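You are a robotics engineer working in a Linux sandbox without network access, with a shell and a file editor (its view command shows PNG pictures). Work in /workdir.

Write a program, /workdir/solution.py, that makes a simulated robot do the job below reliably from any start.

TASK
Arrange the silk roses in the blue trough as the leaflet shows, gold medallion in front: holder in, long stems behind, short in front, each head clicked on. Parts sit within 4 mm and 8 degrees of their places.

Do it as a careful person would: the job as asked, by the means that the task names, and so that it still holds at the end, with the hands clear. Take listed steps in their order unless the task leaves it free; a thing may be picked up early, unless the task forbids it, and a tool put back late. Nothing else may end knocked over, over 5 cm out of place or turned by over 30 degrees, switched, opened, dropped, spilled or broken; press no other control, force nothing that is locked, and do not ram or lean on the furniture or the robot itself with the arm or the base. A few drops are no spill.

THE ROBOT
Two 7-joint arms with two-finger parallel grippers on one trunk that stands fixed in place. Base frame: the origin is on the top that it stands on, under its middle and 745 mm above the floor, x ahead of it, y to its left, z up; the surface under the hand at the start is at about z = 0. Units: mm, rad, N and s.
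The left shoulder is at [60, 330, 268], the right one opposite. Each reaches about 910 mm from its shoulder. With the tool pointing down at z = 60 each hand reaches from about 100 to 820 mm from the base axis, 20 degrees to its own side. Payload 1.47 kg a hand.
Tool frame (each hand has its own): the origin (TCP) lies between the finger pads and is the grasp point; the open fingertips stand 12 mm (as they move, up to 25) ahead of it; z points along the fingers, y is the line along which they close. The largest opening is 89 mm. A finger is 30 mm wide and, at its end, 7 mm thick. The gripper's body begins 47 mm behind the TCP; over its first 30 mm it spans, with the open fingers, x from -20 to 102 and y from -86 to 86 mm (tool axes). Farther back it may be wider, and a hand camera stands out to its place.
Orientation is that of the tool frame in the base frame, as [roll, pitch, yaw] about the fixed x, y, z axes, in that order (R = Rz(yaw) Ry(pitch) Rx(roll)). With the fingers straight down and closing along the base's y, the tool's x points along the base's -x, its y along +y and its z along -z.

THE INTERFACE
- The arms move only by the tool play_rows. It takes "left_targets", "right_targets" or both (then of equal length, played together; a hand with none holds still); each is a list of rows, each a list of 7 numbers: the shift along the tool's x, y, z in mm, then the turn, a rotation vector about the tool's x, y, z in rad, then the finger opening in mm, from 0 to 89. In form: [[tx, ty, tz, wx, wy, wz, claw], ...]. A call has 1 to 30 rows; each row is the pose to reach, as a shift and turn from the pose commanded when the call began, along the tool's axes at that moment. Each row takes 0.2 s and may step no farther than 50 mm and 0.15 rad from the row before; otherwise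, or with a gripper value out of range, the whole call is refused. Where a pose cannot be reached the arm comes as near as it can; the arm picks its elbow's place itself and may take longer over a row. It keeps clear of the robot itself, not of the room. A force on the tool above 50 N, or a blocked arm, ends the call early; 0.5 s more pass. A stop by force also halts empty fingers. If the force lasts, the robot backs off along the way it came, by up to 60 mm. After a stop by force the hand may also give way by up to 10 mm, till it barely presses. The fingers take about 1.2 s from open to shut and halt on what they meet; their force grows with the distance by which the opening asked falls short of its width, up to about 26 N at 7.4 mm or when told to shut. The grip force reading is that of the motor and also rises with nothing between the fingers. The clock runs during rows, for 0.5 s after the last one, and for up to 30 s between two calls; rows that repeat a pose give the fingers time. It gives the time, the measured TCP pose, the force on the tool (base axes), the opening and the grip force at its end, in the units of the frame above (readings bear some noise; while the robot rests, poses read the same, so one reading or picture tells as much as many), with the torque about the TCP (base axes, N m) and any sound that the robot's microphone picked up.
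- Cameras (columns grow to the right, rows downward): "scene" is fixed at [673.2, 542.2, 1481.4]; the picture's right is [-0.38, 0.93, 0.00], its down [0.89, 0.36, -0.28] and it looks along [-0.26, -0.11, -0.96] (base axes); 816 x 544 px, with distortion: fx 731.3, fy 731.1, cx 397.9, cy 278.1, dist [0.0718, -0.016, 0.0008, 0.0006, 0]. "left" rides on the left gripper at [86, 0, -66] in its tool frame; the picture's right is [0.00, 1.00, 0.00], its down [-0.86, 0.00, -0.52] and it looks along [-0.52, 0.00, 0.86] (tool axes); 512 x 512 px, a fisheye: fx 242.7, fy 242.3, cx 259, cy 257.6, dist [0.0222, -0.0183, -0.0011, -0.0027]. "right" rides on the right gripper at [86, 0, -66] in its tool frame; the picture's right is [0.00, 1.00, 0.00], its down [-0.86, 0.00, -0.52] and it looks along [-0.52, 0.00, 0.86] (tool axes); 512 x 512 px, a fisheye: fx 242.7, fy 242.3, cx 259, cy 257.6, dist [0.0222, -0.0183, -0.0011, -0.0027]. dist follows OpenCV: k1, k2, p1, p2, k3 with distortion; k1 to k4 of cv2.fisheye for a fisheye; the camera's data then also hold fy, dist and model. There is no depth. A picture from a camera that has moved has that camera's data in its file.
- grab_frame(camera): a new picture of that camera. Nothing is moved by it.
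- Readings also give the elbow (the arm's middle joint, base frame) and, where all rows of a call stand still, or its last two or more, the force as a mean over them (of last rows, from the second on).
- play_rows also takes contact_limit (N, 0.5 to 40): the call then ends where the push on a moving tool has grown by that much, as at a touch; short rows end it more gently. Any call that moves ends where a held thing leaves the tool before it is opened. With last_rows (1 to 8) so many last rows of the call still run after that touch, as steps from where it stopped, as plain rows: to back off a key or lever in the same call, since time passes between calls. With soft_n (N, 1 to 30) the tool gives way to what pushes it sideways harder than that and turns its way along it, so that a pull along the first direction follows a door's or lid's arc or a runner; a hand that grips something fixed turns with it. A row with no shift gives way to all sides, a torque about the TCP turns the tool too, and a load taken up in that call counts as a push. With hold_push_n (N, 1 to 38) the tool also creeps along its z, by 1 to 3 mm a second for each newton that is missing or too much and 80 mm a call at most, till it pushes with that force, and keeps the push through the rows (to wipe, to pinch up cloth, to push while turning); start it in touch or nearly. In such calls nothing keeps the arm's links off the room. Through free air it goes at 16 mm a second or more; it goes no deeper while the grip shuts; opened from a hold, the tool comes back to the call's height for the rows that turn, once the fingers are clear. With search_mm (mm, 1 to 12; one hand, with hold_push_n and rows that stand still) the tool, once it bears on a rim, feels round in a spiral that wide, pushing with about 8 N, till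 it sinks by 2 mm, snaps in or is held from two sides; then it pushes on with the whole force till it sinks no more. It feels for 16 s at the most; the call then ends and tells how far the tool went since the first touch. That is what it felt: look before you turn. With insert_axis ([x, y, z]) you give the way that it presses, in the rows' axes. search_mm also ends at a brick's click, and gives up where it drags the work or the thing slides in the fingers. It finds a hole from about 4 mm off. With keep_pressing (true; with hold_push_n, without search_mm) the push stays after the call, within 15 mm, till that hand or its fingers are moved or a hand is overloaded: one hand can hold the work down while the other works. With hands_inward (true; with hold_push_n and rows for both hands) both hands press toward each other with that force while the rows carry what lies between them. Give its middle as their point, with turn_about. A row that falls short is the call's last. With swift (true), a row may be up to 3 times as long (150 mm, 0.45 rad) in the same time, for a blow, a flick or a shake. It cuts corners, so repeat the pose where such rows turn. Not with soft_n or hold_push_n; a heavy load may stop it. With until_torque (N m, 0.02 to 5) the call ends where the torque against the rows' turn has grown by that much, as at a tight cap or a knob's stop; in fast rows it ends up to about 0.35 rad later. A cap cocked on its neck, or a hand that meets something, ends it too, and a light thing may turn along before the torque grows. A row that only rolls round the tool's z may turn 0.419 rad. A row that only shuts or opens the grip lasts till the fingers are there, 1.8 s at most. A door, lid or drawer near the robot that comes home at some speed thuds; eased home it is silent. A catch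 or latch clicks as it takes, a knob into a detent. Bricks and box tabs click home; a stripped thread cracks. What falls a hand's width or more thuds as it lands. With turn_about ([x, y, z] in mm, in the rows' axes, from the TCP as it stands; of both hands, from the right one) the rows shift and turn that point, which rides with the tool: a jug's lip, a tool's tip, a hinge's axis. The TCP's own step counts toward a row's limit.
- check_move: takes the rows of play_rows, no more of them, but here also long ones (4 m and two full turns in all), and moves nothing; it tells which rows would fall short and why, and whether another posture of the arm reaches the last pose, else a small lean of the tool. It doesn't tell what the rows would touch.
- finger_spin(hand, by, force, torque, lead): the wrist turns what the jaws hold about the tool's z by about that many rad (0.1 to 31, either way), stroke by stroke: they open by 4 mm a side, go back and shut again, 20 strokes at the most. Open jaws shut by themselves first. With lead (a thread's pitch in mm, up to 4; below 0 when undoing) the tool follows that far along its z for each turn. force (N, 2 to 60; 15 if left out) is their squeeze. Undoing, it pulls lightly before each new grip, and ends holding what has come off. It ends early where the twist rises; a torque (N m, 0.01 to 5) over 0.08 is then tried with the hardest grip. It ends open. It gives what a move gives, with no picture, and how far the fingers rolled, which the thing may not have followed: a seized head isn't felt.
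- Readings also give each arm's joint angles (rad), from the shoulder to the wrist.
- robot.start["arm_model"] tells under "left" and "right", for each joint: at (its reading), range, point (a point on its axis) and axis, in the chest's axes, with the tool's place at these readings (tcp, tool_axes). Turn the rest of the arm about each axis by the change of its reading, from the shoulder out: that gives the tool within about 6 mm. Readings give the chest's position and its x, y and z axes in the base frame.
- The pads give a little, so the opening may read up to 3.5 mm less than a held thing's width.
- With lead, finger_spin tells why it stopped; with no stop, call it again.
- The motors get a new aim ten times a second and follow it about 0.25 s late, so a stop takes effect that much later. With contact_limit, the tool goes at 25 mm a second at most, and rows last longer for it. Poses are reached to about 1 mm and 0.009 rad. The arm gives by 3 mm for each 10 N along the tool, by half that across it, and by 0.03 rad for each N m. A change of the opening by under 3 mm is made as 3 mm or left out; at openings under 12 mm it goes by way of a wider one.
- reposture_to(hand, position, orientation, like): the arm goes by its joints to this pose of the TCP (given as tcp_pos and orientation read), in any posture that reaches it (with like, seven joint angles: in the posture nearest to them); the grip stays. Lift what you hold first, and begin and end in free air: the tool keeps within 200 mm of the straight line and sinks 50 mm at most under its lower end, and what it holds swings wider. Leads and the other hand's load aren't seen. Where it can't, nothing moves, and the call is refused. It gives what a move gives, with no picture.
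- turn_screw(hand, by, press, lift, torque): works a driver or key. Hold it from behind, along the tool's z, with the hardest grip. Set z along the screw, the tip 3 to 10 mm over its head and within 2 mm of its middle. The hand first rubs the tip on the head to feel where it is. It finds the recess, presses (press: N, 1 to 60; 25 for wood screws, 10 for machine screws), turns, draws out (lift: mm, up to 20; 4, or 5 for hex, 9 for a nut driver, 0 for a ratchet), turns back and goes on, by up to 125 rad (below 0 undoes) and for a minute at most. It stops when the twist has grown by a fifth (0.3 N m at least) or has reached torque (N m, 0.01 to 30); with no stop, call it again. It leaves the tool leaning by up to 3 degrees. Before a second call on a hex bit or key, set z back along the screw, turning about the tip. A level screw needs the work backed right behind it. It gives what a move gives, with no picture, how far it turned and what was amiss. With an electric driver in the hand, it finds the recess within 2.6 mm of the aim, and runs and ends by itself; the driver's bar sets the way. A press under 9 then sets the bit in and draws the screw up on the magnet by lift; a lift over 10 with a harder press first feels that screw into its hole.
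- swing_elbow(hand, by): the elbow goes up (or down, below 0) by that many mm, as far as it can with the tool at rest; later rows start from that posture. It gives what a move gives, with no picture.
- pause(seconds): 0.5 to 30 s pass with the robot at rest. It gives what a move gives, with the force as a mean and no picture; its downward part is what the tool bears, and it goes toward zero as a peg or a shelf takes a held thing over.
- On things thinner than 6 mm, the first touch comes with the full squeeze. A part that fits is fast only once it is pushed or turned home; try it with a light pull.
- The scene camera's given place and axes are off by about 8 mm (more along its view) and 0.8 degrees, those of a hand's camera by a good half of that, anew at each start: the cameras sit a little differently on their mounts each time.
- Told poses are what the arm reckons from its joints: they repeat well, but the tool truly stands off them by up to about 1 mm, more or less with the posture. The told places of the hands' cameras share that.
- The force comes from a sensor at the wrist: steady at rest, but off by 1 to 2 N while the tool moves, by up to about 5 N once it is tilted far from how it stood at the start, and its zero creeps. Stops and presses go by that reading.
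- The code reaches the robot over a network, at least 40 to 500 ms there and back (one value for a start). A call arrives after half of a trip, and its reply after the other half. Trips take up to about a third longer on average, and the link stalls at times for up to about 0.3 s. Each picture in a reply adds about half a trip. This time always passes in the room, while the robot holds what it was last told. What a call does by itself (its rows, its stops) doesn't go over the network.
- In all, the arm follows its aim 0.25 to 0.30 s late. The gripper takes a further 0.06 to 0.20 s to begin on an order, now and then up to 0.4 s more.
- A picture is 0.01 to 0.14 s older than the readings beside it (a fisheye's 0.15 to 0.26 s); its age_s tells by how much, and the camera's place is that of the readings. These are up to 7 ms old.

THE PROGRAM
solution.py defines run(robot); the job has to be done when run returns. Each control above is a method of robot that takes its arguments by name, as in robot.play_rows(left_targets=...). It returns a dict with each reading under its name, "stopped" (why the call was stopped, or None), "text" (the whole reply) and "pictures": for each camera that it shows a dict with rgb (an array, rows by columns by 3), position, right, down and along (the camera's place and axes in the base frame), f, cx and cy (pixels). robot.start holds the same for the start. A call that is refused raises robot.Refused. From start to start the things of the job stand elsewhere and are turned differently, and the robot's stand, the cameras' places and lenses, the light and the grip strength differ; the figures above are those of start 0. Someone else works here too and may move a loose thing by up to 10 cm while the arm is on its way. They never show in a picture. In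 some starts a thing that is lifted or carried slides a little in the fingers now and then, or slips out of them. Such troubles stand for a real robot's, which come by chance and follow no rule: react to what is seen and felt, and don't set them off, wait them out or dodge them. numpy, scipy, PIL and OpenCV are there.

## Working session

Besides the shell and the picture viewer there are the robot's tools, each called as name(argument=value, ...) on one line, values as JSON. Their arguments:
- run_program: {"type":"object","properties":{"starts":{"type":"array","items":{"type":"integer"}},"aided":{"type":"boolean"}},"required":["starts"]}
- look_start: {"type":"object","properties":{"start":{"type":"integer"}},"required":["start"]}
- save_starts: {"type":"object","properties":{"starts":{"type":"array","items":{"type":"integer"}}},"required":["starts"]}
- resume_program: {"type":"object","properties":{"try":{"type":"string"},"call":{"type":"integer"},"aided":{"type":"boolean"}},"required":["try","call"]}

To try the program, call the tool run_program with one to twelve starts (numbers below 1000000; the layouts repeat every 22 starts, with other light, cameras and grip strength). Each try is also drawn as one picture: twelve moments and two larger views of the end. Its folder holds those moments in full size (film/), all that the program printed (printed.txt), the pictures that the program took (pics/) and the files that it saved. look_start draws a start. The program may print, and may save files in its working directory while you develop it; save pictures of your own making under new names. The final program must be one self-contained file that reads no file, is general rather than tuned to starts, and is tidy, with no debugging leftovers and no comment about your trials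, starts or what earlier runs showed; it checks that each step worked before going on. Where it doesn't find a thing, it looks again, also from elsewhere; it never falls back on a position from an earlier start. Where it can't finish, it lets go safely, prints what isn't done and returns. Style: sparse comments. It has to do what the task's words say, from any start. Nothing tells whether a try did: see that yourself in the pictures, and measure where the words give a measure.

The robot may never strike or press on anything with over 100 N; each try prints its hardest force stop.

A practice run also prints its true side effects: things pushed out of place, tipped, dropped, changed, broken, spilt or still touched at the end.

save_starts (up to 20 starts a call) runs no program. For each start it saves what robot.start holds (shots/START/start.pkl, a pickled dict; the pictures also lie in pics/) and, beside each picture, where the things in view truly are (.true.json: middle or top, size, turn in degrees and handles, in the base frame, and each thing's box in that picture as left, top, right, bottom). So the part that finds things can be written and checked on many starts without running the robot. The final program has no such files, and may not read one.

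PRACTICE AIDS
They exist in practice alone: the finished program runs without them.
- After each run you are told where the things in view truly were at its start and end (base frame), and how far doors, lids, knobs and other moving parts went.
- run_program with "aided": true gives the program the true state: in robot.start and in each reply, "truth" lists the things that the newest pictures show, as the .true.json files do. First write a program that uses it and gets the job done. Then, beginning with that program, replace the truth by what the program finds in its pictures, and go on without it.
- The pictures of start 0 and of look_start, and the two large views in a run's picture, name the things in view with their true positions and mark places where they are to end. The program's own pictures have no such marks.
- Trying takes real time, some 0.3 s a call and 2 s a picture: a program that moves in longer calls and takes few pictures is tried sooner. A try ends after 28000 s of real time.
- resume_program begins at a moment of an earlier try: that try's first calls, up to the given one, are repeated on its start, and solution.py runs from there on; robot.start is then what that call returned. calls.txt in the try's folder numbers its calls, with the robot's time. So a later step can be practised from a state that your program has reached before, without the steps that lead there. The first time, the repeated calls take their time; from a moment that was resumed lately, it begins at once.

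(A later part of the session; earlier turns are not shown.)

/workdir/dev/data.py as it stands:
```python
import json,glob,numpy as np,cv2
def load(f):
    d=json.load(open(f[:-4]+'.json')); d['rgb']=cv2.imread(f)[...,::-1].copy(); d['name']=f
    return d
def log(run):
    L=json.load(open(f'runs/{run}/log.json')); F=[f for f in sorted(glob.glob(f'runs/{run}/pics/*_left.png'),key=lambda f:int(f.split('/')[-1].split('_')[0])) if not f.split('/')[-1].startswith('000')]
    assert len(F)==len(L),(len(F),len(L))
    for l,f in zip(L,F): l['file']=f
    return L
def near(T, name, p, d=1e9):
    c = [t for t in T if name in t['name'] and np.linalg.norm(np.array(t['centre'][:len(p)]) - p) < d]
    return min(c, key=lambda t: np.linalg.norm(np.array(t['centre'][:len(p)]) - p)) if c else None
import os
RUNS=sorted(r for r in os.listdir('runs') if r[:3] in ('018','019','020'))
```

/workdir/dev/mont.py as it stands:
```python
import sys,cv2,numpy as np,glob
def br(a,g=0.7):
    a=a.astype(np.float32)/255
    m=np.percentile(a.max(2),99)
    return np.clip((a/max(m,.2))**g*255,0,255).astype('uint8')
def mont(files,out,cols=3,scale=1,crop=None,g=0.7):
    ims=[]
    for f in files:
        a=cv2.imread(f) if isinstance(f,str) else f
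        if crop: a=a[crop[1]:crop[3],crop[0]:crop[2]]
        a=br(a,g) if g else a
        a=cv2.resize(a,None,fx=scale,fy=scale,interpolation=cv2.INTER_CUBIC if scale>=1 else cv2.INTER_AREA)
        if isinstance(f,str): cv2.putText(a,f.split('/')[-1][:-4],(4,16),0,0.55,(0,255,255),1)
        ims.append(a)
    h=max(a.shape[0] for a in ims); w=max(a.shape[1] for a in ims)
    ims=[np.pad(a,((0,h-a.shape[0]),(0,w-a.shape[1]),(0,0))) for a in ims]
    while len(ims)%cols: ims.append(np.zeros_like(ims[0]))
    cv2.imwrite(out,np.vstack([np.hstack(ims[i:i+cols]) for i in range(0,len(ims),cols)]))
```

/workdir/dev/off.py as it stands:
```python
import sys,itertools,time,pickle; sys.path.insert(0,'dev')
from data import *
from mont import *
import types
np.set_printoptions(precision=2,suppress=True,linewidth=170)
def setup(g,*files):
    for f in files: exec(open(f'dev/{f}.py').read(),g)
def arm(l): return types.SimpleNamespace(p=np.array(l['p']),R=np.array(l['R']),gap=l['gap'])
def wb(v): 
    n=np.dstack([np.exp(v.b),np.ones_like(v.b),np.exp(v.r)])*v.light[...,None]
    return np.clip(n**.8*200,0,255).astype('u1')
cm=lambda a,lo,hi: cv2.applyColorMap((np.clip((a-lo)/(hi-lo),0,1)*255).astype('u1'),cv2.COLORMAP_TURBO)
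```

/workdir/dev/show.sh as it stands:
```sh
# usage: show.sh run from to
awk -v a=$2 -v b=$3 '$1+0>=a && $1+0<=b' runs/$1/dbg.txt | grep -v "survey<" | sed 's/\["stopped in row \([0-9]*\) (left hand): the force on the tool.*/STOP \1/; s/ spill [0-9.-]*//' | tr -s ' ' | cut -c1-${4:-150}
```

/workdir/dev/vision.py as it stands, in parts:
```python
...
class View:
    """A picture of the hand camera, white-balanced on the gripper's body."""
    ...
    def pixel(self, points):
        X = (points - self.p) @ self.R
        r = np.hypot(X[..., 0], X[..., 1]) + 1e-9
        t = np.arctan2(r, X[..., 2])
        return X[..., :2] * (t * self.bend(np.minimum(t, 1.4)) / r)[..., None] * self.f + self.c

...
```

run_program(starts=[1,2,3,5,6,8,10,11,12,13,17,20], aided=true)

```text
start 1: the program ran to its end; ended at 1482 s after 658 calls; force stops 0; side effects: none; picture: runs/041_start1/film.png
truly, at the start (base frame, mm): blue flower trough middle [306.0, 272.0, 47.0], turned 88.0 degrees; green stem holder middle [434.0, 297.0, 43.0], turned -93.0 degrees; long rose stem middle [267.0, -57.0, 73.0], turned 178.0 degrees; long rose stem middle [270.0, 18.0, 73.0], turned 178.0 degrees; long rose stem middle [273.0, 93.0, 73.0], turned 178.0 degrees; short rose stem middle [397.0, -62.0, 56.0], turned 178.0 degrees; short rose stem middle [400.0, 13.0, 56.0], turned 178.0 degrees; short rose stem middle [403.0, 88.0, 56.0], turned 178.0 degrees; white silk rose middle [421.0, 524.0, 42.0], turned 88.0 degrees; red silk rose middle [298.0, 447.0, 42.0], turned 88.0 degrees; white silk rose middle [305.0, 611.0, 42.0], turned 88.0 degrees; pink silk rose middle [418.0, 442.0, 42.0], turned 88.0 degrees; yellow silk rose middle [425.0, 606.0, 42.0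], turned 88.0 degrees; pink silk rose middle [301.0, 529.0, 42.0], turned 88.0 degrees; brown work board middle [350.0, 270.0, 16.0], turned 88.0 degrees
truly, at the end (base frame, mm): blue flower trough middle [306.0, 272.0, 47.0], turned 88.0 degrees; green stem holder middle [306.0, 273.0, 70.0], turned -92.0 degrees; long rose stem middle [280.0, 341.0, 108.0], turned 88.0 degrees; long rose stem middle [431.0, 269.0, 18.0], turned 171.0 degrees; long rose stem middle [276.0, 276.0, 108.0], turned 123.0 degrees; short rose stem middle [337.0, 338.0, 91.0], turned 87.0 degrees; short rose stem middle [433.0, 263.0, 26.0], turned 177.0 degrees; short rose stem middle [334.0, 272.0, 91.0], turned 87.0 degrees; white silk rose middle [421.0, 524.0, 42.0], turned 88.0 degrees; red silk rose middle [298.0, 447.0, 42.0], turned 88.0 degrees; white silk rose middle [305.0, 611.0, 42.0], turned 88.0 degrees; pink silk rose middle [418.0, 442.0, 42.0], turned 88.0 degrees; yellow silk rose middle [425.0, 606.0, 42.0], turned 88.0 degrees; pink silk rose middle [301.0, 529.0, 42.0], turned 88.0 degrees
long stem: it slipped out of the fingers (long)
long stem: it slipped out of the fingers (long)
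long stem: there is no room for the hand at the stem
long stem: there is no room for the hand at the stem
long stem: there is no room for the hand at the stem
long stem: there is no room for the hand at the stem
not done: long stem
short stem: it slipped out of the fingers (short)
short stem: the stem isn't where it was
short stem: none is seen
short stem: none is seen
short stem: none is seen
not done: short stem
not done: pink head
not done: white head

start 2: the program ran to its end; ended at 794 s after 453 calls; force stops 0; side effects: none; picture: runs/041_start2/film.png
truly, at the start (base frame, mm): blue flower trough middle [305.0, 311.0, 47.0], turned 89.0 degrees; green stem holder middle [450.0, 308.0, 43.0], turned 89.0 degrees; long rose stem middle [272.0, -18.0, 73.0], turned 179.0 degrees; long rose stem middle [274.0, 57.0, 73.0], turned 179.0 degrees; long rose stem middle [276.0, 132.0, 73.0], turned 179.0 degrees; short rose stem middle [402.0, -21.0, 56.0], turned 179.0 degrees; short rose stem middle [404.0, 54.0, 56.0], turned 179.0 degrees; short rose stem middle [406.0, 129.0, 56.0], turned 179.0 degrees; white silk rose middle [416.0, 566.0, 42.0], turned 89.0 degrees; red silk rose middle [295.0, 487.0, 42.0], turned 89.0 degrees; white silk rose middle [299.0, 651.0, 42.0], turned 89.0 degrees; pink silk rose middle [414.0, 484.0, 42.0], turned 89.0 degrees; yellow silk rose middle [419.0, 648.0, 42.0], turned 89.0 degrees; pink silk rose middle [297.0, 569.0, 42.0], turned 89.0 degrees; brown work board middle [350.0, 310.0, 16.0], turned 89.0 degrees
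truly, at the end (base frame, mm): blue flower trough middle [305.0, 311.0, 47.0], turned 89.0 degrees; green stem holder middle [305.0, 310.0, 70.0], turned 88.0 degrees; long rose stem middle [278.0, 377.0, 108.0], turned 88.0 degrees; long rose stem middle [238.0, 490.0, 18.0], turned -54.0 degrees; long rose stem middle [276.0, 311.0, 108.0], turned 88.0 degrees; short rose stem middle [268.0, 178.0, 18.0], turned 63.0 degrees; short rose stem middle [335.0, 374.0, 91.0], turned 89.0 degrees; short rose stem middle [333.0, 309.0, 91.0], turned 88.0 degrees; white silk rose middle [416.0, 566.0, 42.0], turned 89.0 degrees; red silk rose middle [294.0, 486.0, 42.0], turned 89.0 degrees; white silk rose middle [299.0, 651.0, 42.0], turned 89.0 degrees; pink silk rose middle [414.0, 484.0, 42.0], turned 89.0 degrees; yellow silk rose middle [419.0, 648.0, 42.0], turned 89.0 degrees; pink silk rose middle [297.0, 569.0, 42.0], turned 89.0 degrees; brown work board middle [350.0, 310.0, 16.0], turned 89.0 degrees
long stem: it slipped out of the fingers (long)
long stem: the stem isn't where it was
long stem: the stem isn't where it was
long stem: the stem isn't where it was
long stem: the stem isn't where it was
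not done: long stem
short stem: it slipped out of the fingers (short)
short stem: there is no room for the hand at the stem
short stem: there is no room for the hand at the stem
short stem: there is no room for the hand at the stem
not done: short stem
not done: pink head
not done: white head

start 3: the program ran to its end; ended at 722 s after 414 calls; force stops 0; side effects: none; picture: runs/041_start3/film.png
truly, at the start (base frame, mm): blue flower trough middle [307.0, 272.0, 47.0], turned 89.0 degrees; green stem holder middle [452.0, 270.0, 43.0], turned 89.0 degrees; long rose stem middle [278.0, -58.0, 73.0], turned 179.0 degrees; long rose stem middle [279.0, 17.0, 73.0], turned 179.0 degrees; long rose stem middle [280.0, 92.0, 73.0], turned 179.0 degrees; short rose stem middle [408.0, -59.0, 56.0], turned 179.0 degrees; short rose stem middle [409.0, 16.0, 56.0], turned 179.0 degrees; short rose stem middle [410.0, 91.0, 56.0], turned 179.0 degrees; white silk rose middle [414.0, 528.0, 42.0], turned 89.0 degrees; red silk rose middle [293.0, 447.0, 42.0], turned 89.0 degrees; white silk rose middle [295.0, 611.0, 42.0], turned 89.0 degrees; pink silk rose middle [413.0, 446.0, 42.0], turned 89.0 degrees; yellow silk rose middle [415.0, 610.0, 42.0], turned 89.0 degrees; pink silk rose middle [294.0, 529.0, 42.0], turned 89.0 degrees; brown work board middle [352.0, 271.0, 16.0], turned 89.0 degrees; rose leaflet middle [11.0, 619.0, 133.0], turned 72.0 degrees
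truly, at the end (base frame, mm): blue flower trough middle [307.0, 272.0, 47.0], turned 89.0 degrees; green stem holder middle [306.0, 271.0, 70.0], turned 89.0 degrees; long rose stem middle [280.0, 100.0, 95.0], turned -155.0 degrees; long rose stem middle [279.0, 338.0, 108.0], turned 89.0 degrees; long rose stem middle [277.0, 272.0, 108.0], turned 89.0 degrees; short rose stem middle [335.0, 337.0, 91.0], turned 89.0 degrees; short rose stem middle [334.0, 271.0, 91.0], turned 88.0 degrees; short rose stem middle [344.0, 210.0, 89.0], turned 169.0 degrees; white silk rose middle [414.0, 528.0, 42.0], turned 89.0 degrees; red silk rose middle [293.0, 447.0, 42.0], turned 89.0 degrees; white silk rose middle [295.0, 611.0, 42.0], turned 89.0 degrees; pink silk rose middle [413.0, 446.0, 42.0], turned 89.0 degrees; yellow silk rose middle [415.0, 610.0, 42.0], turned 89.0 degrees; pink silk rose middle [294.0, 529.0, 42.0], turned 89.0 degrees; brown work board middle [352.0, 271.0, 16.0], turned 89.0 degrees
long stem: it slipped out of the fingers (long)
long stem: it slipped out of the fingers (long)
long stem: the stem has moved
long stem: the stem has moved
not done: long stem
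short stem: it slipped out of the fingers (short)
short stem: none is seen
short stem: none is seen
short stem: none is seen
short stem: none is seen
not done: short stem
not done: pink head
not done: white head

start 5: the program ran to its end; ended at 815 s after 478 calls; force stops 0; side effects: none; picture: runs/041_start5/film.png
truly, at the start (base frame, mm): blue flower trough middle [303.0, 328.0, 47.0], turned 86.0 degrees; green stem holder middle [448.0, 319.0, 43.0], turned 86.0 degrees; long rose stem middle [257.0, 0.0, 73.0], turned 176.0 degrees; long rose stem middle [261.0, 75.0, 73.0], turned 176.0 degrees; long rose stem middle [266.0, 150.0, 73.0], turned 176.0 degrees; short rose stem middle [386.0, -8.0, 56.0], turned 176.0 degrees; short rose stem middle [391.0, 67.0, 56.0], turned 176.0 degrees; short rose stem middle [396.0, 142.0, 56.0], turned 176.0 degrees; white silk rose middle [425.0, 578.0, 42.0], turned 86.0 degrees; red silk rose middle [299.0, 504.0, 42.0], turned 86.0 degrees; white silk rose middle [310.0, 667.0, 42.0], turned 86.0 degrees; pink silk rose middle [419.0, 496.0, 42.0], turned 86.0 degrees; yellow silk rose middle [430.0, 660.0, 42.0], turned 86.0 degrees; pink silk rose middle [305.0, 586.0, 42.0], turned 86.0 degrees; brown work board middle [348.0, 325.0, 16.0], turned 86.0 degrees
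truly, at the end (base frame, mm): blue flower trough middle [303.0, 328.0, 47.0], turned 86.0 degrees; green stem holder middle [302.0, 327.0, 70.0], turned 86.0 degrees; long rose stem middle [276.0, 396.0, 108.0], turned 87.0 degrees; long rose stem middle [264.0, 147.0, 35.0], turned -179.0 degrees; long rose stem middle [273.0, 330.0, 108.0], turned 87.0 degrees; short rose stem middle [386.0, -8.0, 56.0], turned 176.0 degrees; short rose stem middle [391.0, 67.0, 56.0], turned 176.0 degrees; short rose stem middle [396.0, 142.0, 56.0], turned 176.0 degrees; white silk rose middle [425.0, 578.0, 42.0], turned 86.0 degrees; red silk rose middle [299.0, 504.0, 42.0], turned 86.0 degrees; white silk rose middle [310.0, 667.0, 42.0], turned 86.0 degrees; pink silk rose middle [419.0, 496.0, 42.0], turned 86.0 degrees; yellow silk rose middle [430.0, 660.0, 42.0], turned 86.0 degrees; pink silk rose middle [305.0, 586.0, 42.0], turned 86.0 degrees; brown work board middle [348.0, 325.0, 16.0], turned 86.0 degrees
long stem: it slipped out of the fingers (long)
long stem: none is seen
long stem: none is seen
long stem: the stem isn't where it was
long stem: none is seen
not done: long stem
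short stem: the stem isn't where it was
short stem: the stem isn't where it was
short stem: the stem isn't where it was
short stem: the stem isn't where it was
not done: short stem
short stem: the stem isn't where it was
short stem: the stem isn't where it was
short stem: the stem isn't where it was
short stem: the stem isn't where it was
not done: short stem
short stem: the stem isn't where it was
short stem: the stem isn't where it was
short stem: the stem isn't where it was
short stem: the stem isn't where it was
not done: short stem
not done: pink head
not done: yellow head
not done: pink head
not done: white head

start 6: the program ran to its end; ended at 741 s after 446 calls; force stops 0; side effects: none; picture: runs/041_start6/film.png
truly, at the start (base frame, mm): blue flower trough middle [304.0, 350.0, 47.0], turned 93.0 degrees; green stem holder middle [446.0, 337.0, 43.0], turned 89.0 degrees; long rose stem middle [270.0, 11.0, 73.0], turned 179.0 degrees; long rose stem middle [271.0, 86.0, 73.0], turned 179.0 degrees; long rose stem middle [273.0, 161.0, 73.0], turned 179.0 degrees; short rose stem middle [400.0, 8.0, 56.0], turned 179.0 degrees; short rose stem middle [401.0, 83.0, 56.0], turned 179.0 degrees; short rose stem middle [403.0, 158.0, 56.0], turned 179.0 degrees; white silk rose middle [412.0, 595.0, 42.0], turned 89.0 degrees; red silk rose middle [290.0, 515.0, 42.0], turned 89.0 degrees; white silk rose middle [293.0, 679.0, 42.0], turned 89.0 degrees; pink silk rose middle [410.0, 513.0, 42.0], turned 89.0 degrees; yellow silk rose middle [413.0, 677.0, 42.0], turned 89.0 degrees; pink silk rose middle [292.0, 597.0, 42.0], turned 89.0 degrees; brown work board middle [346.0, 339.0, 16.0], turned 89.0 degrees
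truly, at the end (base frame, mm): blue flower trough middle [304.0, 350.0, 47.0], turned 93.0 degrees; green stem holder middle [303.0, 350.0, 70.0], turned 93.0 degrees; long rose stem middle [271.0, 414.0, 108.0], turned 94.0 degrees; long rose stem middle [275.0, 348.0, 108.0], turned 93.0 degrees; long rose stem middle [278.0, 282.0, 108.0], turned -89.0 degrees; short rose stem middle [335.0, 285.0, 91.0], turned 92.0 degrees; short rose stem middle [328.0, 417.0, 91.0], turned 93.0 degrees; short rose stem middle [331.0, 351.0, 91.0], turned 93.0 degrees; white silk rose middle [412.0, 595.0, 42.0], turned 89.0 degrees; red silk rose middle [290.0, 515.0, 42.0], turned 89.0 degrees; white silk rose middle [293.0, 679.0, 42.0], turned 89.0 degrees; pink silk rose middle [410.0, 513.0, 42.0], turned 89.0 degrees; yellow silk rose middle [413.0, 677.0, 42.0], turned 89.0 degrees; pink silk rose middle [292.0, 597.0, 42.0], turned 89.0 degrees; brown work board middle [347.0, 339.0, 16.0], turned 89.0 degrees
long stem: it slipped out of the fingers (long)
long stem: it slipped out of the fingers (long)
short stem: it slipped out of the fingers (short)

start 8: the program ran to its end; ended at 835 s after 469 calls; force stops 0; side effects: none; picture: runs/041_start8/film.png
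truly, at the start (base frame, mm): blue flower trough middle [307.0, 278.0, 47.0], turned 90.0 degrees; green stem holder middle [452.0, 278.0, 43.0], turned 90.0 degrees; long rose stem middle [283.0, -52.0, 73.0], turned -180.0 degrees; long rose stem middle [283.0, 23.0, 73.0], turned -180.0 degrees; long rose stem middle [283.0, 98.0, 73.0], turned -180.0 degrees; short rose stem middle [413.0, -52.0, 56.0], turned -180.0 degrees; short rose stem middle [413.0, 23.0, 56.0], turned -180.0 degrees; short rose stem middle [413.0, 98.0, 56.0], turned -180.0 degrees; white silk rose middle [411.0, 535.0, 42.0], turned 90.0 degrees; red silk rose middle [291.0, 453.0, 42.0], turned 90.0 degrees; white silk rose middle [291.0, 617.0, 42.0], turned 90.0 degrees; pink silk rose middle [411.0, 453.0, 42.0], turned 90.0 degrees; yellow silk rose middle [411.0, 617.0, 42.0], turned 90.0 degrees; pink silk rose middle [291.0, 535.0, 42.0], turned 90.0 degrees; rose leaflet middle [23.0, 669.0, 133.0], turned 82.0 degrees; brown work board middle [352.0, 278.0, 16.0], turned 90.0 degrees
truly, at the end (base frame, mm): blue flower trough middle [307.0, 278.0, 47.0], turned 90.0 degrees; green stem holder middle [307.0, 278.0, 70.0], turned 90.0 degrees; long rose stem middle [227.0, 306.0, 18.0], turned 21.0 degrees; long rose stem middle [279.0, 279.0, 108.0], turned 30.0 degrees; long rose stem middle [354.0, 135.0, 18.0], turned -85.0 degrees; short rose stem middle [336.0, 213.0, 91.0], turned 91.0 degrees; short rose stem middle [335.0, 344.0, 91.0], turned 91.0 degrees; short rose stem middle [336.0, 278.0, 91.0], turned 90.0 degrees; white silk rose middle [411.0, 535.0, 42.0], turned 90.0 degrees; red silk rose middle [291.0, 453.0, 42.0], turned 90.0 degrees; white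 silk rose middle [291.0, 617.0, 42.0], turned 90.0 degrees; pink silk rose middle [411.0, 453.0, 42.0], turned 90.0 degrees; yellow silk rose middle [411.0, 617.0, 42.0], turned 90.0 degrees; pink silk rose middle [291.0, 535.0, 42.0], turned 90.0 degrees; brown work board middle [352.0, 278.0, 16.0], turned 90.0 degrees
holder: the hand touched something
long stem: it slipped out of the fingers (long)
long stem: it slipped out of the fingers (long)
long stem: the stem isn't where it was
long stem: the stem isn't where it was
long stem: there is no room for the hand at the stem
not done: long stem
long stem: there is no room for the hand at the stem
long stem: there is no room for the hand at the stem
long stem: the stem isn't where it was
long stem: the stem isn't where it was
not done: long stem
not done: white head
not done: white head

start 10: the program ran to its end; ended at 894 s after 504 calls; force stops 0; side effects: none; picture: runs/041_start10/film.png
truly, at the start (base frame, mm): blue flower trough middle [257.0, 328.0, 47.0], turned -75.0 degrees; green stem holder middle [421.0, 311.0, 43.0], turned 92.0 degrees; long rose stem middle [262.0, -25.0, 73.0], turned -178.0 degrees; long rose stem middle [260.0, 50.0, 73.0], turned -178.0 degrees; long rose stem middle [257.0, 125.0, 73.0], turned -178.0 degrees; short rose stem middle [392.0, -20.0, 56.0], turned -178.0 degrees; short rose stem middle [390.0, 55.0, 56.0], turned -178.0 degrees; short rose stem middle [387.0, 130.0, 56.0], turned -178.0 degrees; white silk rose middle [372.0, 566.0, 42.0], turned 92.0 degrees; red silk rose middle [255.0, 480.0, 42.0], turned 92.0 degrees; white silk rose middle [249.0, 644.0, 42.0], turned 92.0 degrees; pink silk rose middle [374.0, 484.0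, 42.0], turned 92.0 degrees; yellow silk rose middle [369.0, 648.0, 42.0], turned 92.0 degrees; pink silk rose middle [252.0, 562.0, 42.0], turned 92.0 degrees; brown work board middle [321.0, 307.0, 16.0], turned 92.0 degrees
truly, at the end (base frame, mm): blue flower trough middle [257.0, 328.0, 47.0], turned -75.0 degrees; green stem holder middle [255.0, 328.0, 70.0], turned 105.0 degrees; long rose stem middle [203.0, 201.0, 18.0], turned -115.0 degrees; long rose stem middle [299.0, 272.0, 108.0], turned -74.0 degrees; long rose stem middle [283.0, 335.0, 108.0], turned -76.0 degrees; short rose stem middle [89.0, 237.0, 9.0], turned -123.0 degrees; short rose stem middle [248.0, 285.0, 87.0], turned -129.0 degrees; short rose stem middle [228.0, 321.0, 91.0], turned -60.0 degrees; white silk rose middle [372.0, 566.0, 42.0], turned 92.0 degrees; red silk rose middle [255.0, 480.0, 42.0], turned 92.0 degrees; white silk rose middle [249.0, 644.0, 42.0], turned 92.0 degrees; pink silk rose middle [374.0, 484.0, 42.0], turned 92.0 degrees; yellow silk rose middle [369.0, 648.0, 42.0], turned 92.0 degrees; pink silk rose middle [252.0, 562.0, 42.0], turned 92.0 degrees; rose leaflet middle [24.0, 654.0, 133.0], turned 90.0 degrees
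long stem: it slipped out of the fingers (long)
long stem: there is no room for the hand at the stem
long stem: there is no room for the hand at the stem
long stem: there is no room for the hand at the stem
not done: long stem
short stem: it slipped out of the fingers (short)
short stem: the stem isn't in its hole
short stem: none is seen
short stem: none is seen
not done: short stem
short stem: none is seen
short stem: none is seen
short stem: none is seen
short stem: none is seen
not done: short stem
not done: pink head
not done: pink head
not done: white head

start 11: the program ran to its end; ended at 1465 s after 637 calls; force stops 0; side effects: pressed on wallx+ with the arm or base; picture: runs/041_start11/film.png
truly, at the start (base frame, mm): blue flower trough middle [263.0, 199.0, 47.0], turned -61.0 degrees; green stem holder middle [418.0, 238.0, 43.0], turned 91.0 degrees; long rose stem middle [254.0, -95.0, 73.0], turned -179.0 degrees; long rose stem middle [253.0, -20.0, 73.0], turned -179.0 degrees; long rose stem middle [252.0, 55.0, 73.0], turned -179.0 degrees; short rose stem middle [384.0, -92.0, 56.0], turned -179.0 degrees; short rose stem middle [383.0, -17.0, 56.0], turned -179.0 degrees; short rose stem middle [382.0, 58.0, 56.0], turned -179.0 degrees; white silk rose middle [373.0, 495.0, 42.0], turned 91.0 degrees; red silk rose middle [255.0, 410.0, 42.0], turned 91.0 degrees; white silk rose middle [252.0, 574.0, 42.0], turned 91.0 degrees; pink silk rose middle [375.0, 413.0, 42.0], turned 91.0 degrees; yellow silk rose middle [372.0, 577.0, 42.0], turned 91.0 degrees; pink silk rose middle [253.0, 492.0, 42.0], turned 91.0 degrees; brown work board middle [318.0, 237.0, 16.0], turned 91.0 degrees
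truly, at the end (base frame, mm): blue flower trough middle [263.0, 199.0, 47.0], turned -61.0 degrees; green stem holder middle [262.0, 199.0, 70.0], turned 119.0 degrees; long rose stem middle [406.0, 264.0, 18.0], turned -153.0 degrees; long rose stem middle [319.0, 154.0, 108.0], turned -62.0 degrees; long rose stem middle [286.0, 212.0, 108.0], turned -62.0 degrees; short rose stem middle [269.0, 128.0, 91.0], turned -61.0 degrees; short rose stem middle [237.0, 185.0, 91.0], turned -61.0 degrees; short rose stem middle [412.0, 222.0, 20.0], turned -40.0 degrees; white silk rose middle [373.0, 495.0, 42.0], turned 91.0 degrees; red silk rose middle [255.0, 410.0, 42.0], turned 91.0 degrees; white silk rose middle [252.0, 574.0, 42.0], turned 91.0 degrees; pink silk rose middle [375.0, 413.0, 42.0], turned 91.0 degrees; yellow silk rose middle [372.0, 577.0, 42.0], turned 91.0 degrees; pink silk rose middle [253.0, 492.0, 42.0], turned 91.0 degrees; brown work board middle [318.0, 237.0, 16.0], turned 91.0 degrees
long stem: it slipped out of the fingers (long)
long stem: it slipped out of the fingers (long)
long stem: the hand touched something
long stem: the hand touched something
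long stem: the hand touched something
not done: long stem
short stem: it slipped out of the fingers (short)
short stem: the stem isn't where it was
short stem: none is seen
short stem: the stem isn't where it was
short stem: the fingers don't get down beside the stem
not done: short stem
not done: pink head
not done: white head

start 12: the program ran to its end; ended at 676 s after 432 calls; force stops 0; side effects: none; picture: runs/041_start12/film.png
truly, at the start (base frame, mm): blue flower trough middle [305.0, 280.0, 47.0], turned 90.0 degrees; green stem holder middle [450.0, 279.0, 43.0], turned 90.0 degrees; long rose stem middle [278.0, -50.0, 73.0], turned 180.0 degrees; long rose stem middle [279.0, 25.0, 73.0], turned 180.0 degrees; long rose stem middle [279.0, 100.0, 73.0], turned 180.0 degrees; short rose stem middle [408.0, -51.0, 56.0], turned 180.0 degrees; short rose stem middle [409.0, 24.0, 56.0], turned 180.0 degrees; short rose stem middle [409.0, 99.0, 56.0], turned 180.0 degrees; white silk rose middle [412.0, 536.0, 42.0], turned 90.0 degrees; red silk rose middle [291.0, 455.0, 42.0], turned 90.0 degrees; white silk rose middle [292.0, 619.0, 42.0], turned 90.0 degrees; pink silk rose middle [411.0, 454.0, 42.0], turned 90.0 degrees; yellow silk rose middle [412.0, 618.0, 42.0], turned 90.0 degrees; pink silk rose middle [292.0, 537.0, 42.0], turned 90.0 degrees; brown work board middle [350.0, 279.0, 16.0], turned 90.0 degrees; rose leaflet middle [59.0, 650.0, 133.0], turned 88.0 degrees
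truly, at the end (base frame, mm): blue flower trough middle [305.0, 280.0, 47.0], turned 90.0 degrees; green stem holder middle [305.0, 279.0, 70.0], turned 89.0 degrees; long rose stem middle [278.0, 345.0, 108.0], turned 90.0 degrees; long rose stem middle [276.0, 279.0, 108.0], turned 89.0 degrees; long rose stem middle [211.0, 243.0, 18.0], turned -25.0 degrees; short rose stem middle [332.0, 213.0, 91.0], turned 89.0 degrees; short rose stem middle [334.0, 344.0, 91.0], turned 90.0 degrees; short rose stem middle [333.0, 278.0, 91.0], turned 89.0 degrees; white silk rose middle [412.0, 536.0, 42.0], turned 90.0 degrees; red silk rose middle [291.0, 455.0, 42.0], turned 90.0 degrees; white silk rose middle [292.0, 619.0, 42.0], turned 90.0 degrees; pink silk rose middle [411.0, 454.0, 42.0], turned 90.0 degrees; yellow silk rose middle [412.0, 618.0, 42.0], turned 90.0 degrees; pink silk rose middle [292.0, 537.0, 42.0], turned 90.0 degrees; brown work board middle [350.0, 279.0, 16.0], turned 90.0 degrees
long stem: it slipped out of the fingers (long)
long stem: there is no room for the hand at the stem
long stem: there is no room for the hand at the stem
long stem: there is no room for the hand at the stem
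long stem: there is no room for the hand at the stem
not done: long stem
short stem: it slipped out of the fingers (short)
not done: white head

start 13: the program ran to its end; ended at 1129 s after 591 calls; force stops 0; side effects: none; picture: runs/041_start13/film.png
truly, at the start (base frame, mm): blue flower trough middle [305.0, 249.0, 47.0], turned 86.0 degrees; green stem holder middle [449.0, 241.0, 43.0], turned 86.0 degrees; long rose stem middle [259.0, -78.0, 73.0], turned 176.0 degrees; long rose stem middle [264.0, -3.0, 73.0], turned 176.0 degrees; long rose stem middle [268.0, 71.0, 73.0], turned 176.0 degrees; short rose stem middle [389.0, -86.0, 56.0], turned 176.0 degrees; short rose stem middle [394.0, -11.0, 56.0], turned 176.0 degrees; short rose stem middle [398.0, 63.0, 56.0], turned 176.0 degrees; white silk rose middle [425.0, 500.0, 42.0], turned 86.0 degrees; red silk rose middle [300.0, 425.0, 42.0], turned 86.0 degrees; white silk rose middle [310.0, 589.0, 42.0], turned 86.0 degrees; pink silk rose middle [420.0, 418.0, 42.0], turned 86.0 degrees; yellow silk rose middle [430.0, 581.0, 42.0], turned 86.0 degrees; pink silk rose middle [305.0, 507.0, 42.0], turned 86.0 degrees; brown work board middle [349.0, 247.0, 16.0], turned 86.0 degrees
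truly, at the end (base frame, mm): blue flower trough middle [305.0, 249.0, 47.0], turned 86.0 degrees; green stem holder middle [304.0, 249.0, 70.0], turned 86.0 degrees; long rose stem middle [217.0, 89.0, 18.0], turned -133.0 degrees; long rose stem middle [276.0, 251.0, 108.0], turned 86.0 degrees; long rose stem middle [218.0, 340.0, 18.0], turned -1.0 degrees; short rose stem middle [328.0, 182.0, 91.0], turned 86.0 degrees; short rose stem middle [336.0, 313.0, 91.0], turned 87.0 degrees; short rose stem middle [333.0, 247.0, 91.0], turned 87.0 degrees; white silk rose middle [425.0, 500.0, 42.0], turned 86.0 degrees; red silk rose middle [300.0, 425.0, 42.0], turned 86.0 degrees; white silk rose middle [310.0, 589.0, 42.0], turned 86.0 degrees; pink silk rose middle [420.0, 418.0, 42.0], turned 86.0 degrees; yellow silk rose middle [430.0, 581.0, 42.0], turned 86.0 degrees; pink silk rose middle [305.0, 507.0, 42.0], turned 86.0 degrees; brown work board middle [349.0, 247.0, 16.0], turned 86.0 degrees
long stem: it slipped out of the fingers (long)
long stem: it slipped out of the fingers (long)
long stem: there is no room for the hand at the stem
long stem: there is no room for the hand at the stem
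long stem: there is no room for the hand at the stem
not done: long stem
long stem: there is no room for the hand at the stem
long stem: there is no room for the hand at the stem
long stem: there is no room for the hand at the stem
long stem: there is no room for the hand at the stem
not done: long stem
short stem: it slipped out of the fingers (short)
not done: white head
not done: white head

start 17: the program ran to its end; ended at 790 s after 445 calls; force stops 0; side effects: none; picture: runs/041_start17/film.png
truly, at the start (base frame, mm): blue flower trough middle [307.0, 314.0, 47.0], turned 88.0 degrees; green stem holder middle [452.0, 310.0, 43.0], turned 88.0 degrees; long rose stem middle [271.0, -15.0, 73.0], turned 178.0 degrees; long rose stem middle [274.0, 60.0, 73.0], turned 178.0 degrees; long rose stem middle [276.0, 135.0, 73.0], turned 178.0 degrees; short rose stem middle [401.0, -19.0, 56.0], turned 178.0 degrees; short rose stem middle [404.0, 56.0, 56.0], turned 178.0 degrees; short rose stem middle [406.0, 131.0, 56.0], turned 178.0 degrees; white silk rose middle [420.0, 568.0, 42.0], turned 88.0 degrees; red silk rose middle [297.0, 490.0, 42.0], turned 88.0 degrees; white silk rose middle [302.0, 653.0, 42.0], turned 88.0 degrees; pink silk rose middle [417.0, 486.0, 42.0], turned 88.0 degrees; yellow silk rose middle [422.0, 650.0, 42.0], turned 88.0 degrees; pink silk rose middle [300.0, 572.0, 42.0], turned 88.0 degrees; brown work board middle [352.0, 313.0, 16.0], turned 88.0 degrees
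truly, at the end (base frame, mm): blue flower trough middle [307.0, 314.0, 47.0], turned 88.0 degrees; green stem holder middle [307.0, 313.0, 70.0], turned 89.0 degrees; long rose stem middle [280.0, 381.0, 108.0], turned 89.0 degrees; long rose stem middle [281.0, 350.0, 142.0], turned -176.0 degrees; long rose stem middle [278.0, 314.0, 108.0], turned 89.0 degrees; short rose stem middle [337.0, 378.0, 91.0], turned 88.0 degrees; short rose stem middle [334.0, 313.0, 91.0], turned 89.0 degrees; short rose stem middle [402.0, 220.0, 18.0], turned 164.0 degrees; white silk rose middle [420.0, 568.0, 42.0], turned 88.0 degrees; red silk rose middle [297.0, 490.0, 42.0], turned 88.0 degrees; white silk rose middle [302.0, 653.0, 42.0], turned 88.0 degrees; pink silk rose middle [417.0, 486.0, 42.0], turned 88.0 degrees; yellow silk rose middle [422.0, 650.0, 42.0], turned 88.0 degrees; pink silk rose middle [300.0, 571.0, 42.0], turned 88.0 degrees; brown work board middle [352.0, 313.0, 16.0], turned 88.0 degrees
long stem: it slipped out of the fingers (long)
long stem: none is seen
long stem: none is seen
long stem: none is seen
long stem: none is seen
not done: long stem
short stem: it slipped out of the fingers (short)
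short stem: there is no room for the hand at the stem
short stem: there is no room for the hand at the stem
short stem: there is no room for the hand at the stem
short stem: there is no room for the hand at the stem
not done: short stem
not done: pink head
not done: white head

start 20: the program ran to its end; ended at 1069 s after 656 calls; force stops 0; side effects: none; picture: runs/041_start20/film.png
truly, at the start (base frame, mm): blue flower trough middle [388.0, 239.0, 47.0], turned 46.0 degrees; green stem holder middle [492.0, 138.0, 43.0], turned 46.0 degrees; long rose stem middle [140.0, 21.0, 73.0], turned 136.0 degrees; long rose stem middle [192.0, 74.0, 73.0], turned 136.0 degrees; long rose stem middle [245.0, 128.0, 73.0], turned 136.0 degrees; short rose stem middle [233.0, -70.0, 56.0], turned 136.0 degrees; short rose stem middle [285.0, -17.0, 56.0], turned 136.0 degrees; short rose stem middle [338.0, 37.0, 56.0], turned 136.0 degrees; white silk rose middle [643.0, 349.0, 42.0], turned 46.0 degrees; red silk rose middle [500.0, 375.0, 42.0], turned 46.0 degrees; white silk rose middle [615.0, 492.0, 42.0], turned 46.0 degrees; pink silk rose middle [586.0, 291.0, 42.0], turned 46.0 degrees; yellow silk rose middle [701.0, 408.0, 42.0], turned 46.0 degrees; pink silk rose middle [558.0, 433.0, 42.0], turned 46.0 degrees; rose leaflet middle [334.0, 631.0, 133.0], turned 56.0 degrees; brown work board middle [421.0, 208.0, 16.0], turned 46.0 degrees
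truly, at the end (base frame, mm): blue flower trough middle [389.0, 239.0, 47.0], turned 46.0 degrees; green stem holder middle [388.0, 240.0, 70.0], turned 46.0 degrees; long rose stem middle [322.0, 212.0, 108.0], turned 45.0 degrees; long rose stem middle [414.0, 308.0, 108.0], turned 45.0 degrees; long rose stem middle [368.0, 260.0, 108.0], turned 46.0 degrees; short rose stem middle [363.0, 173.0, 91.0], turned -135.0 degrees; short rose stem middle [408.0, 220.0, 91.0], turned 46.0 degrees; short rose stem middle [455.0, 268.0, 91.0], turned -135.0 degrees; white silk rose middle [643.0, 349.0, 42.0], turned 46.0 degrees; red silk rose middle [500.0, 375.0, 42.0], turned 46.0 degrees; white silk rose middle [615.0, 492.0, 42.0], turned 46.0 degrees; pink silk rose middle [586.0, 291.0, 42.0], turned 46.0 degrees; yellow silk rose middle [701.0, 408.0, 42.0], turned 46.0 degrees; pink silk rose middle [558.0, 433.0, 42.0], turned 46.0 degrees; brown work board middle [421.0, 208.0, 16.0], turned 46.0 degrees
short stem: it slipped out of the fingers (short)
short stem: it slipped out of the fingers (short)
```

```bash
cd /workdir; cat > dev/x7.py <<'E'
from off import *
setup(globals(),'motion','vision')
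ims=[]
for s in (1,2,3,5,8,10,11,12,13,17):
    L=log(f'041_start{s}')
    seen=[]
    for l in L[-1:]:
        fall=[t for t in l['truth'] if 'rose stem' in t['name'] and t['tilt']>8]
    for t in fall:
        c=np.array(t['centre']); cand=[l for l in L if l['tag'].startswith('survey')][-6:]
        l=min(cand,key=lambda l:np.linalg.norm(np.array(l['p'][:2])-c[:2]))
        v=View(load(l['file']),arm(l),np.array(l['mount'])); u=v.pixel(c).astype(int)
        a=np.pad(wb(v),((90,90),(90,90),(0,0)))[u[1]:u[1]+180,u[0]:u[0]+180]
        a=cv2.resize(a,(320,320),interpolation=cv2.INTER_CUBIC); cv2.putText(a,f"{s} {t['name'][:5]} z{c[2]:.0f} t{t['tilt']}",(4,16),0,.55,(0,255,255),2); ims.append(a)
mont(ims,'v/a.png',5,g=0)
E
python dev/x7.py; grep -h DROP runs/041*/dbg.txt | wc -l; sh dev/show.sh 041_start11 0 2000 170 | grep -A32 "fit best_fit long" | sed -n 1,70p
```

```text
27
 180.2 fit best_fit long [254.63 -94.59 9. ] d [ 0.08 -0.08 0. ] dyaw 0.1 share 0.89 err [0.63 0.41 0. ] yaw 0.9 tilt 0.0/0
 180.2 fit best_fit short [384.35 -92.02 9. ] d [0.1 0.05 0. ] dyaw -0.1 share 0.85 err [ 0.35 -0.02 -0.5 ] yaw -0.8 tilt 0.0/0
 180.2 fit best_fit long [253.3 -19.76 9. ] d [0.06 0.11 0. ] dyaw -0.0 share 0.91 err [0.3 0.24 0. ] yaw 0.7 tilt 0.0/0
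 180.2 fit best_fit long [251.85 55.35 9. ] d [ 0.01 -0.06 0. ] dyaw 0.0 share 0.95 err [-0.15 0.35 0. ] yaw 1.2 tilt 0.0/0
 180.2 take_stock [('short', [382.0, 58.0, 9.0], 0.0), ('short', [383.0, -17.0, 9.0], 0.0), ('long', [255.0, -95.0, 9.0], 0.0), ('short', [384.0, -92.0, 9.0], 0.0), ('lon
 180.2 TRUE []
 188.7 look 31 pick_stem<plant [251.9 55.3 230.1] -2.3 23.6
 188.7 study long [251.76 55.12 9. ] yaw -179.5 share 0.96 err [-0.24 0.12 0. ] yaw -0.5 tilt 0.0/0
 198.1 look 32 pick_stem<plant [251.6 55.2 179.2] -0.34 23.6
 198.1 study long [251.92 55.02 9.07] yaw -178.8 share 0.95 err [-0.08 0.02 0.07] yaw 0.2 tilt 0.0/0
 204.2 take long [ -0.74 -0. 119.33] gap 8.0
 208.1 lift [ 0.3 0.1 -0.3]
 214.2 look 33 track<approach [287.7 212.1 319.5] 1.73 8.0
 214.2 fit refit_trough trough [262.76 197.4 0. ] d [-0.66 -0.82 0. ] dyaw -0.0 share 0.99 err [-0.24 -1.6 -0. ] yaw -0.3 tilt 0.0/0
 214.2 spot_hole [288.34 212.72 80. ]
 219.3 look 34 sight<g [288.2 212.6 227.2] 1.73 8.0
 219.3 spot_hole [288.27 212.77 80. ]
 219.3 fit sight long [289.14 210.95 107.58] d [ 0.68 -1.18 -0.29] dyaw 1.7 share 0.91 err [ 0.03 -0.11 -0.42] yaw 2.3 tilt 0.8/0
 219.3 sight hole [288.27 212.77 80. ] held [ -2.01 0.49 119.61]
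 224.2 aim [288.19 213. 86.87]
 229.0 X [287.5 212.1 163.3] [0.3 0.1 1. ] STOP 7
 231.8 peck True
 231.8 put_stem 
 234.9 look 35 check_stem<plant [301.4 126.6 225. ] 1.73 23.6
 242.0 look 36 pick_stem<plant [253.5 -19.3 229.7] -2.32 23.6
 242.0 study long [253.04 -20.26 9. ] yaw -178.1 share 0.92 err [ 0.04 -0.26 0. ] yaw 0.9 tilt 0.0/0
 251.3 look 37 pick_stem<plant [253.3 -20.2 179. ] -0.32 23.6
 251.3 study long [253.22 -19.98 8.96] yaw -178.8 share 0.93 err [ 0.22 0.02 -0.04] yaw 0.2 tilt 0.0/0
 257.3 take long [ -0.47 -0. 118.34] gap 8.0
 261.2 lift [ 0.4 -0.2 0. ]
 262.7 DROP 5 long f 0.33 [274.9 37.9 293. ]
 264.2 X [275.8 38. 292.5] [ 0.3 -0.2 -0.1] ['heard: thud']
 268.9 TROUBLE it slipped out of the fingers (long)
 289.4 fit best_fit long [254.81 -94.67 9. ] d [0.1 0.02 0. ] dyaw -0.2 share 0.86 err [0.81 0.33 0. ] yaw 0.1 tilt 0.0/0
 289.4 fit best_fit short [384.54 -92.22 9. ] d [-0. -0.03 0. ] dyaw 0.3 share 0.83 err [ 0.54 -0.22 -0.5 ] yaw -1.2 tilt 0.0/0
 289.4 fit best_fit short [381.75 57.37 9. ] d [-0.09 0.04 0. ] dyaw -0.3 share 0.84 err [-0.25 -0.63 -0.5 ] yaw 1.1 tilt 0.0/0
 289.4 fit best_fit short [383.15 -17.34 9. ] d [-0.12 0.14 0. ] dyaw 0.0 share 0.85 err [ 0.15 -0.34 -0.5 ] yaw -0.5 tilt 0.0/0
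 289.4 fit best_fit long [274.31 37.29 9. ] d [ 0.06 -0.06 0. ] dyaw 0.1 share 0.92 err [0.31 0.29 0. ] yaw -0.3 tilt 0.0/0
 289.4 take_stock [('long', [255.0, -95.0, 9.0], 0.0), ('short', [385.0, -92.0, 9.0], 0.0), ('short', [382.0, 57.0, 9.0], 0.0), ('short', [383.0, -17.0, 9.0], 0.0), ('lon
 289.4 TRUE []
 297.3 look 44 pick_stem<plant [274.6 37.1 230.1] -2.5 24.0
 297.3 study long [273.7 36.69 9. ] yaw 171.2 share 0.94 err [-0.3 -0.31 0. ] yaw 0.2 tilt 0.0/0
 306.7 look 45 pick_stem<plant [273.3 36.4 178.8] -0.5 24.0
 306.7 study long [274.28 37.16 8.22] yaw 171.5 share 0.95 err [ 0.28 0.16 -0.78] yaw 0.5 tilt 0.0/0
 312.9 take long [ -0.66 -0. 119.08] gap 8.0
 316.8 lift [ 0.6 -0.2 -0.2]
 322.7 look 46 track<approach [320. 154.7 318.5] 1.72 8.0
 322.7 fit refit_trough trough [262.51 198.18 0. ] d [-0.91 -0.04 0. ] dyaw -0.1 share 0.98 err [-0.49 -0.82 -0. ] yaw -0.4 tilt 0.0/0
 322.7 spot_hole [319.46 155.65 80. ]
 328.0 look 47 sight<g [318.6 155.7 227.8] 1.72 8.0
 328.0 spot_hole [319.82 155.52 80. ]
 328.0 fit sight long [318.64 155.13 108.67] d [ 0.57 -0.42 -0.05] dyaw -4.1 share 0.83 err [ 0.04 0.06 -1.33] yaw -3.5 tilt 0.4/0
 328.0 sight hole [319.82 155.52 80. ] held [ -1.17 0.51 119.13]
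 333.0 aim [320.51 156.01 86.68]
 337.8 X [319.1 156.4 162. ] [0. 0.1 1.1] STOP 7
 340.5 peck True
 340.5 put_stem 
 343.4 look 48 check_stem<plant [332.3 69.4 224.1] 1.72 23.6
 350.3 look 49 pick_stem<plant [254.7 -94.3 230.1] -2.32 23.6
 350.3 study long [254.4 -94.93 9. ] yaw -177.9 share 0.91 err [0.4 0.07 0. ] yaw 1.1 tilt 0.0/0
 359.6 look 50 pick_stem<plant [253.9 -95.2 178.7] -0.31 23.6
 359.6 study long [254.5 -94.69 8.73] yaw -178.9 share 0.92 err [ 0.5 0.31 -0.27] yaw 0.1 tilt 0.0/0
 365.9 take long [ -0.49 -0. 118.67] gap 8.0
 369.8 lift [0.5 0.3 0.1]
 370.9 DROP 1 long f 0.01 [255.4 -91.3 278.6]
 372.3 X [255.4 -91.4 278.5] [0.3 0.2 0.1] ['heard: thud']
 376.6 TROUBLE it slipped out of the fingers (long)
 409.8 fit best_fit short [384.38 -92.34 9. ] d [0.08 0. 0. ] dyaw 0.2 share 0.88 err [ 0.38 -0.34 -0.5 ] yaw 0.0 tilt 0.0/0
 409.8 fit best_fit short [381.48 57.28 9. ] d [0.01 0.09 0. ] dyaw -0.6 share 0.84 err [-0.52 -0.72 -0.5 ] yaw 0.4 tilt 0.0/0
 409.8 fit best_fit short [382.97 -17.52 9. ] d [0.03 0.01 0. ] dyaw 0.1 share 0.89 err [-0.03 -0.52 -0.5 ] yaw 0.6 tilt 0.0/0Traceback (most recent call last):
  File "/workdir/dev/x7.py", line 14, in <module>
    a=cv2.resize(a,(320,320),interpolation=cv2.INTER_CUBIC); cv2.putText(a,f"{s} {t['name'][:5]} z{c[2]:.0f} t{t['tilt']}",(4,16),0,.55,(0,255,255),2); ims.append(a)
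cv2.error: OpenCV(4.12.0) /io/opencv/modules/imgproc/src/resize.cpp:4208: error: (-215:Assertion failed) !ssize.empty() in function 'resize'
```

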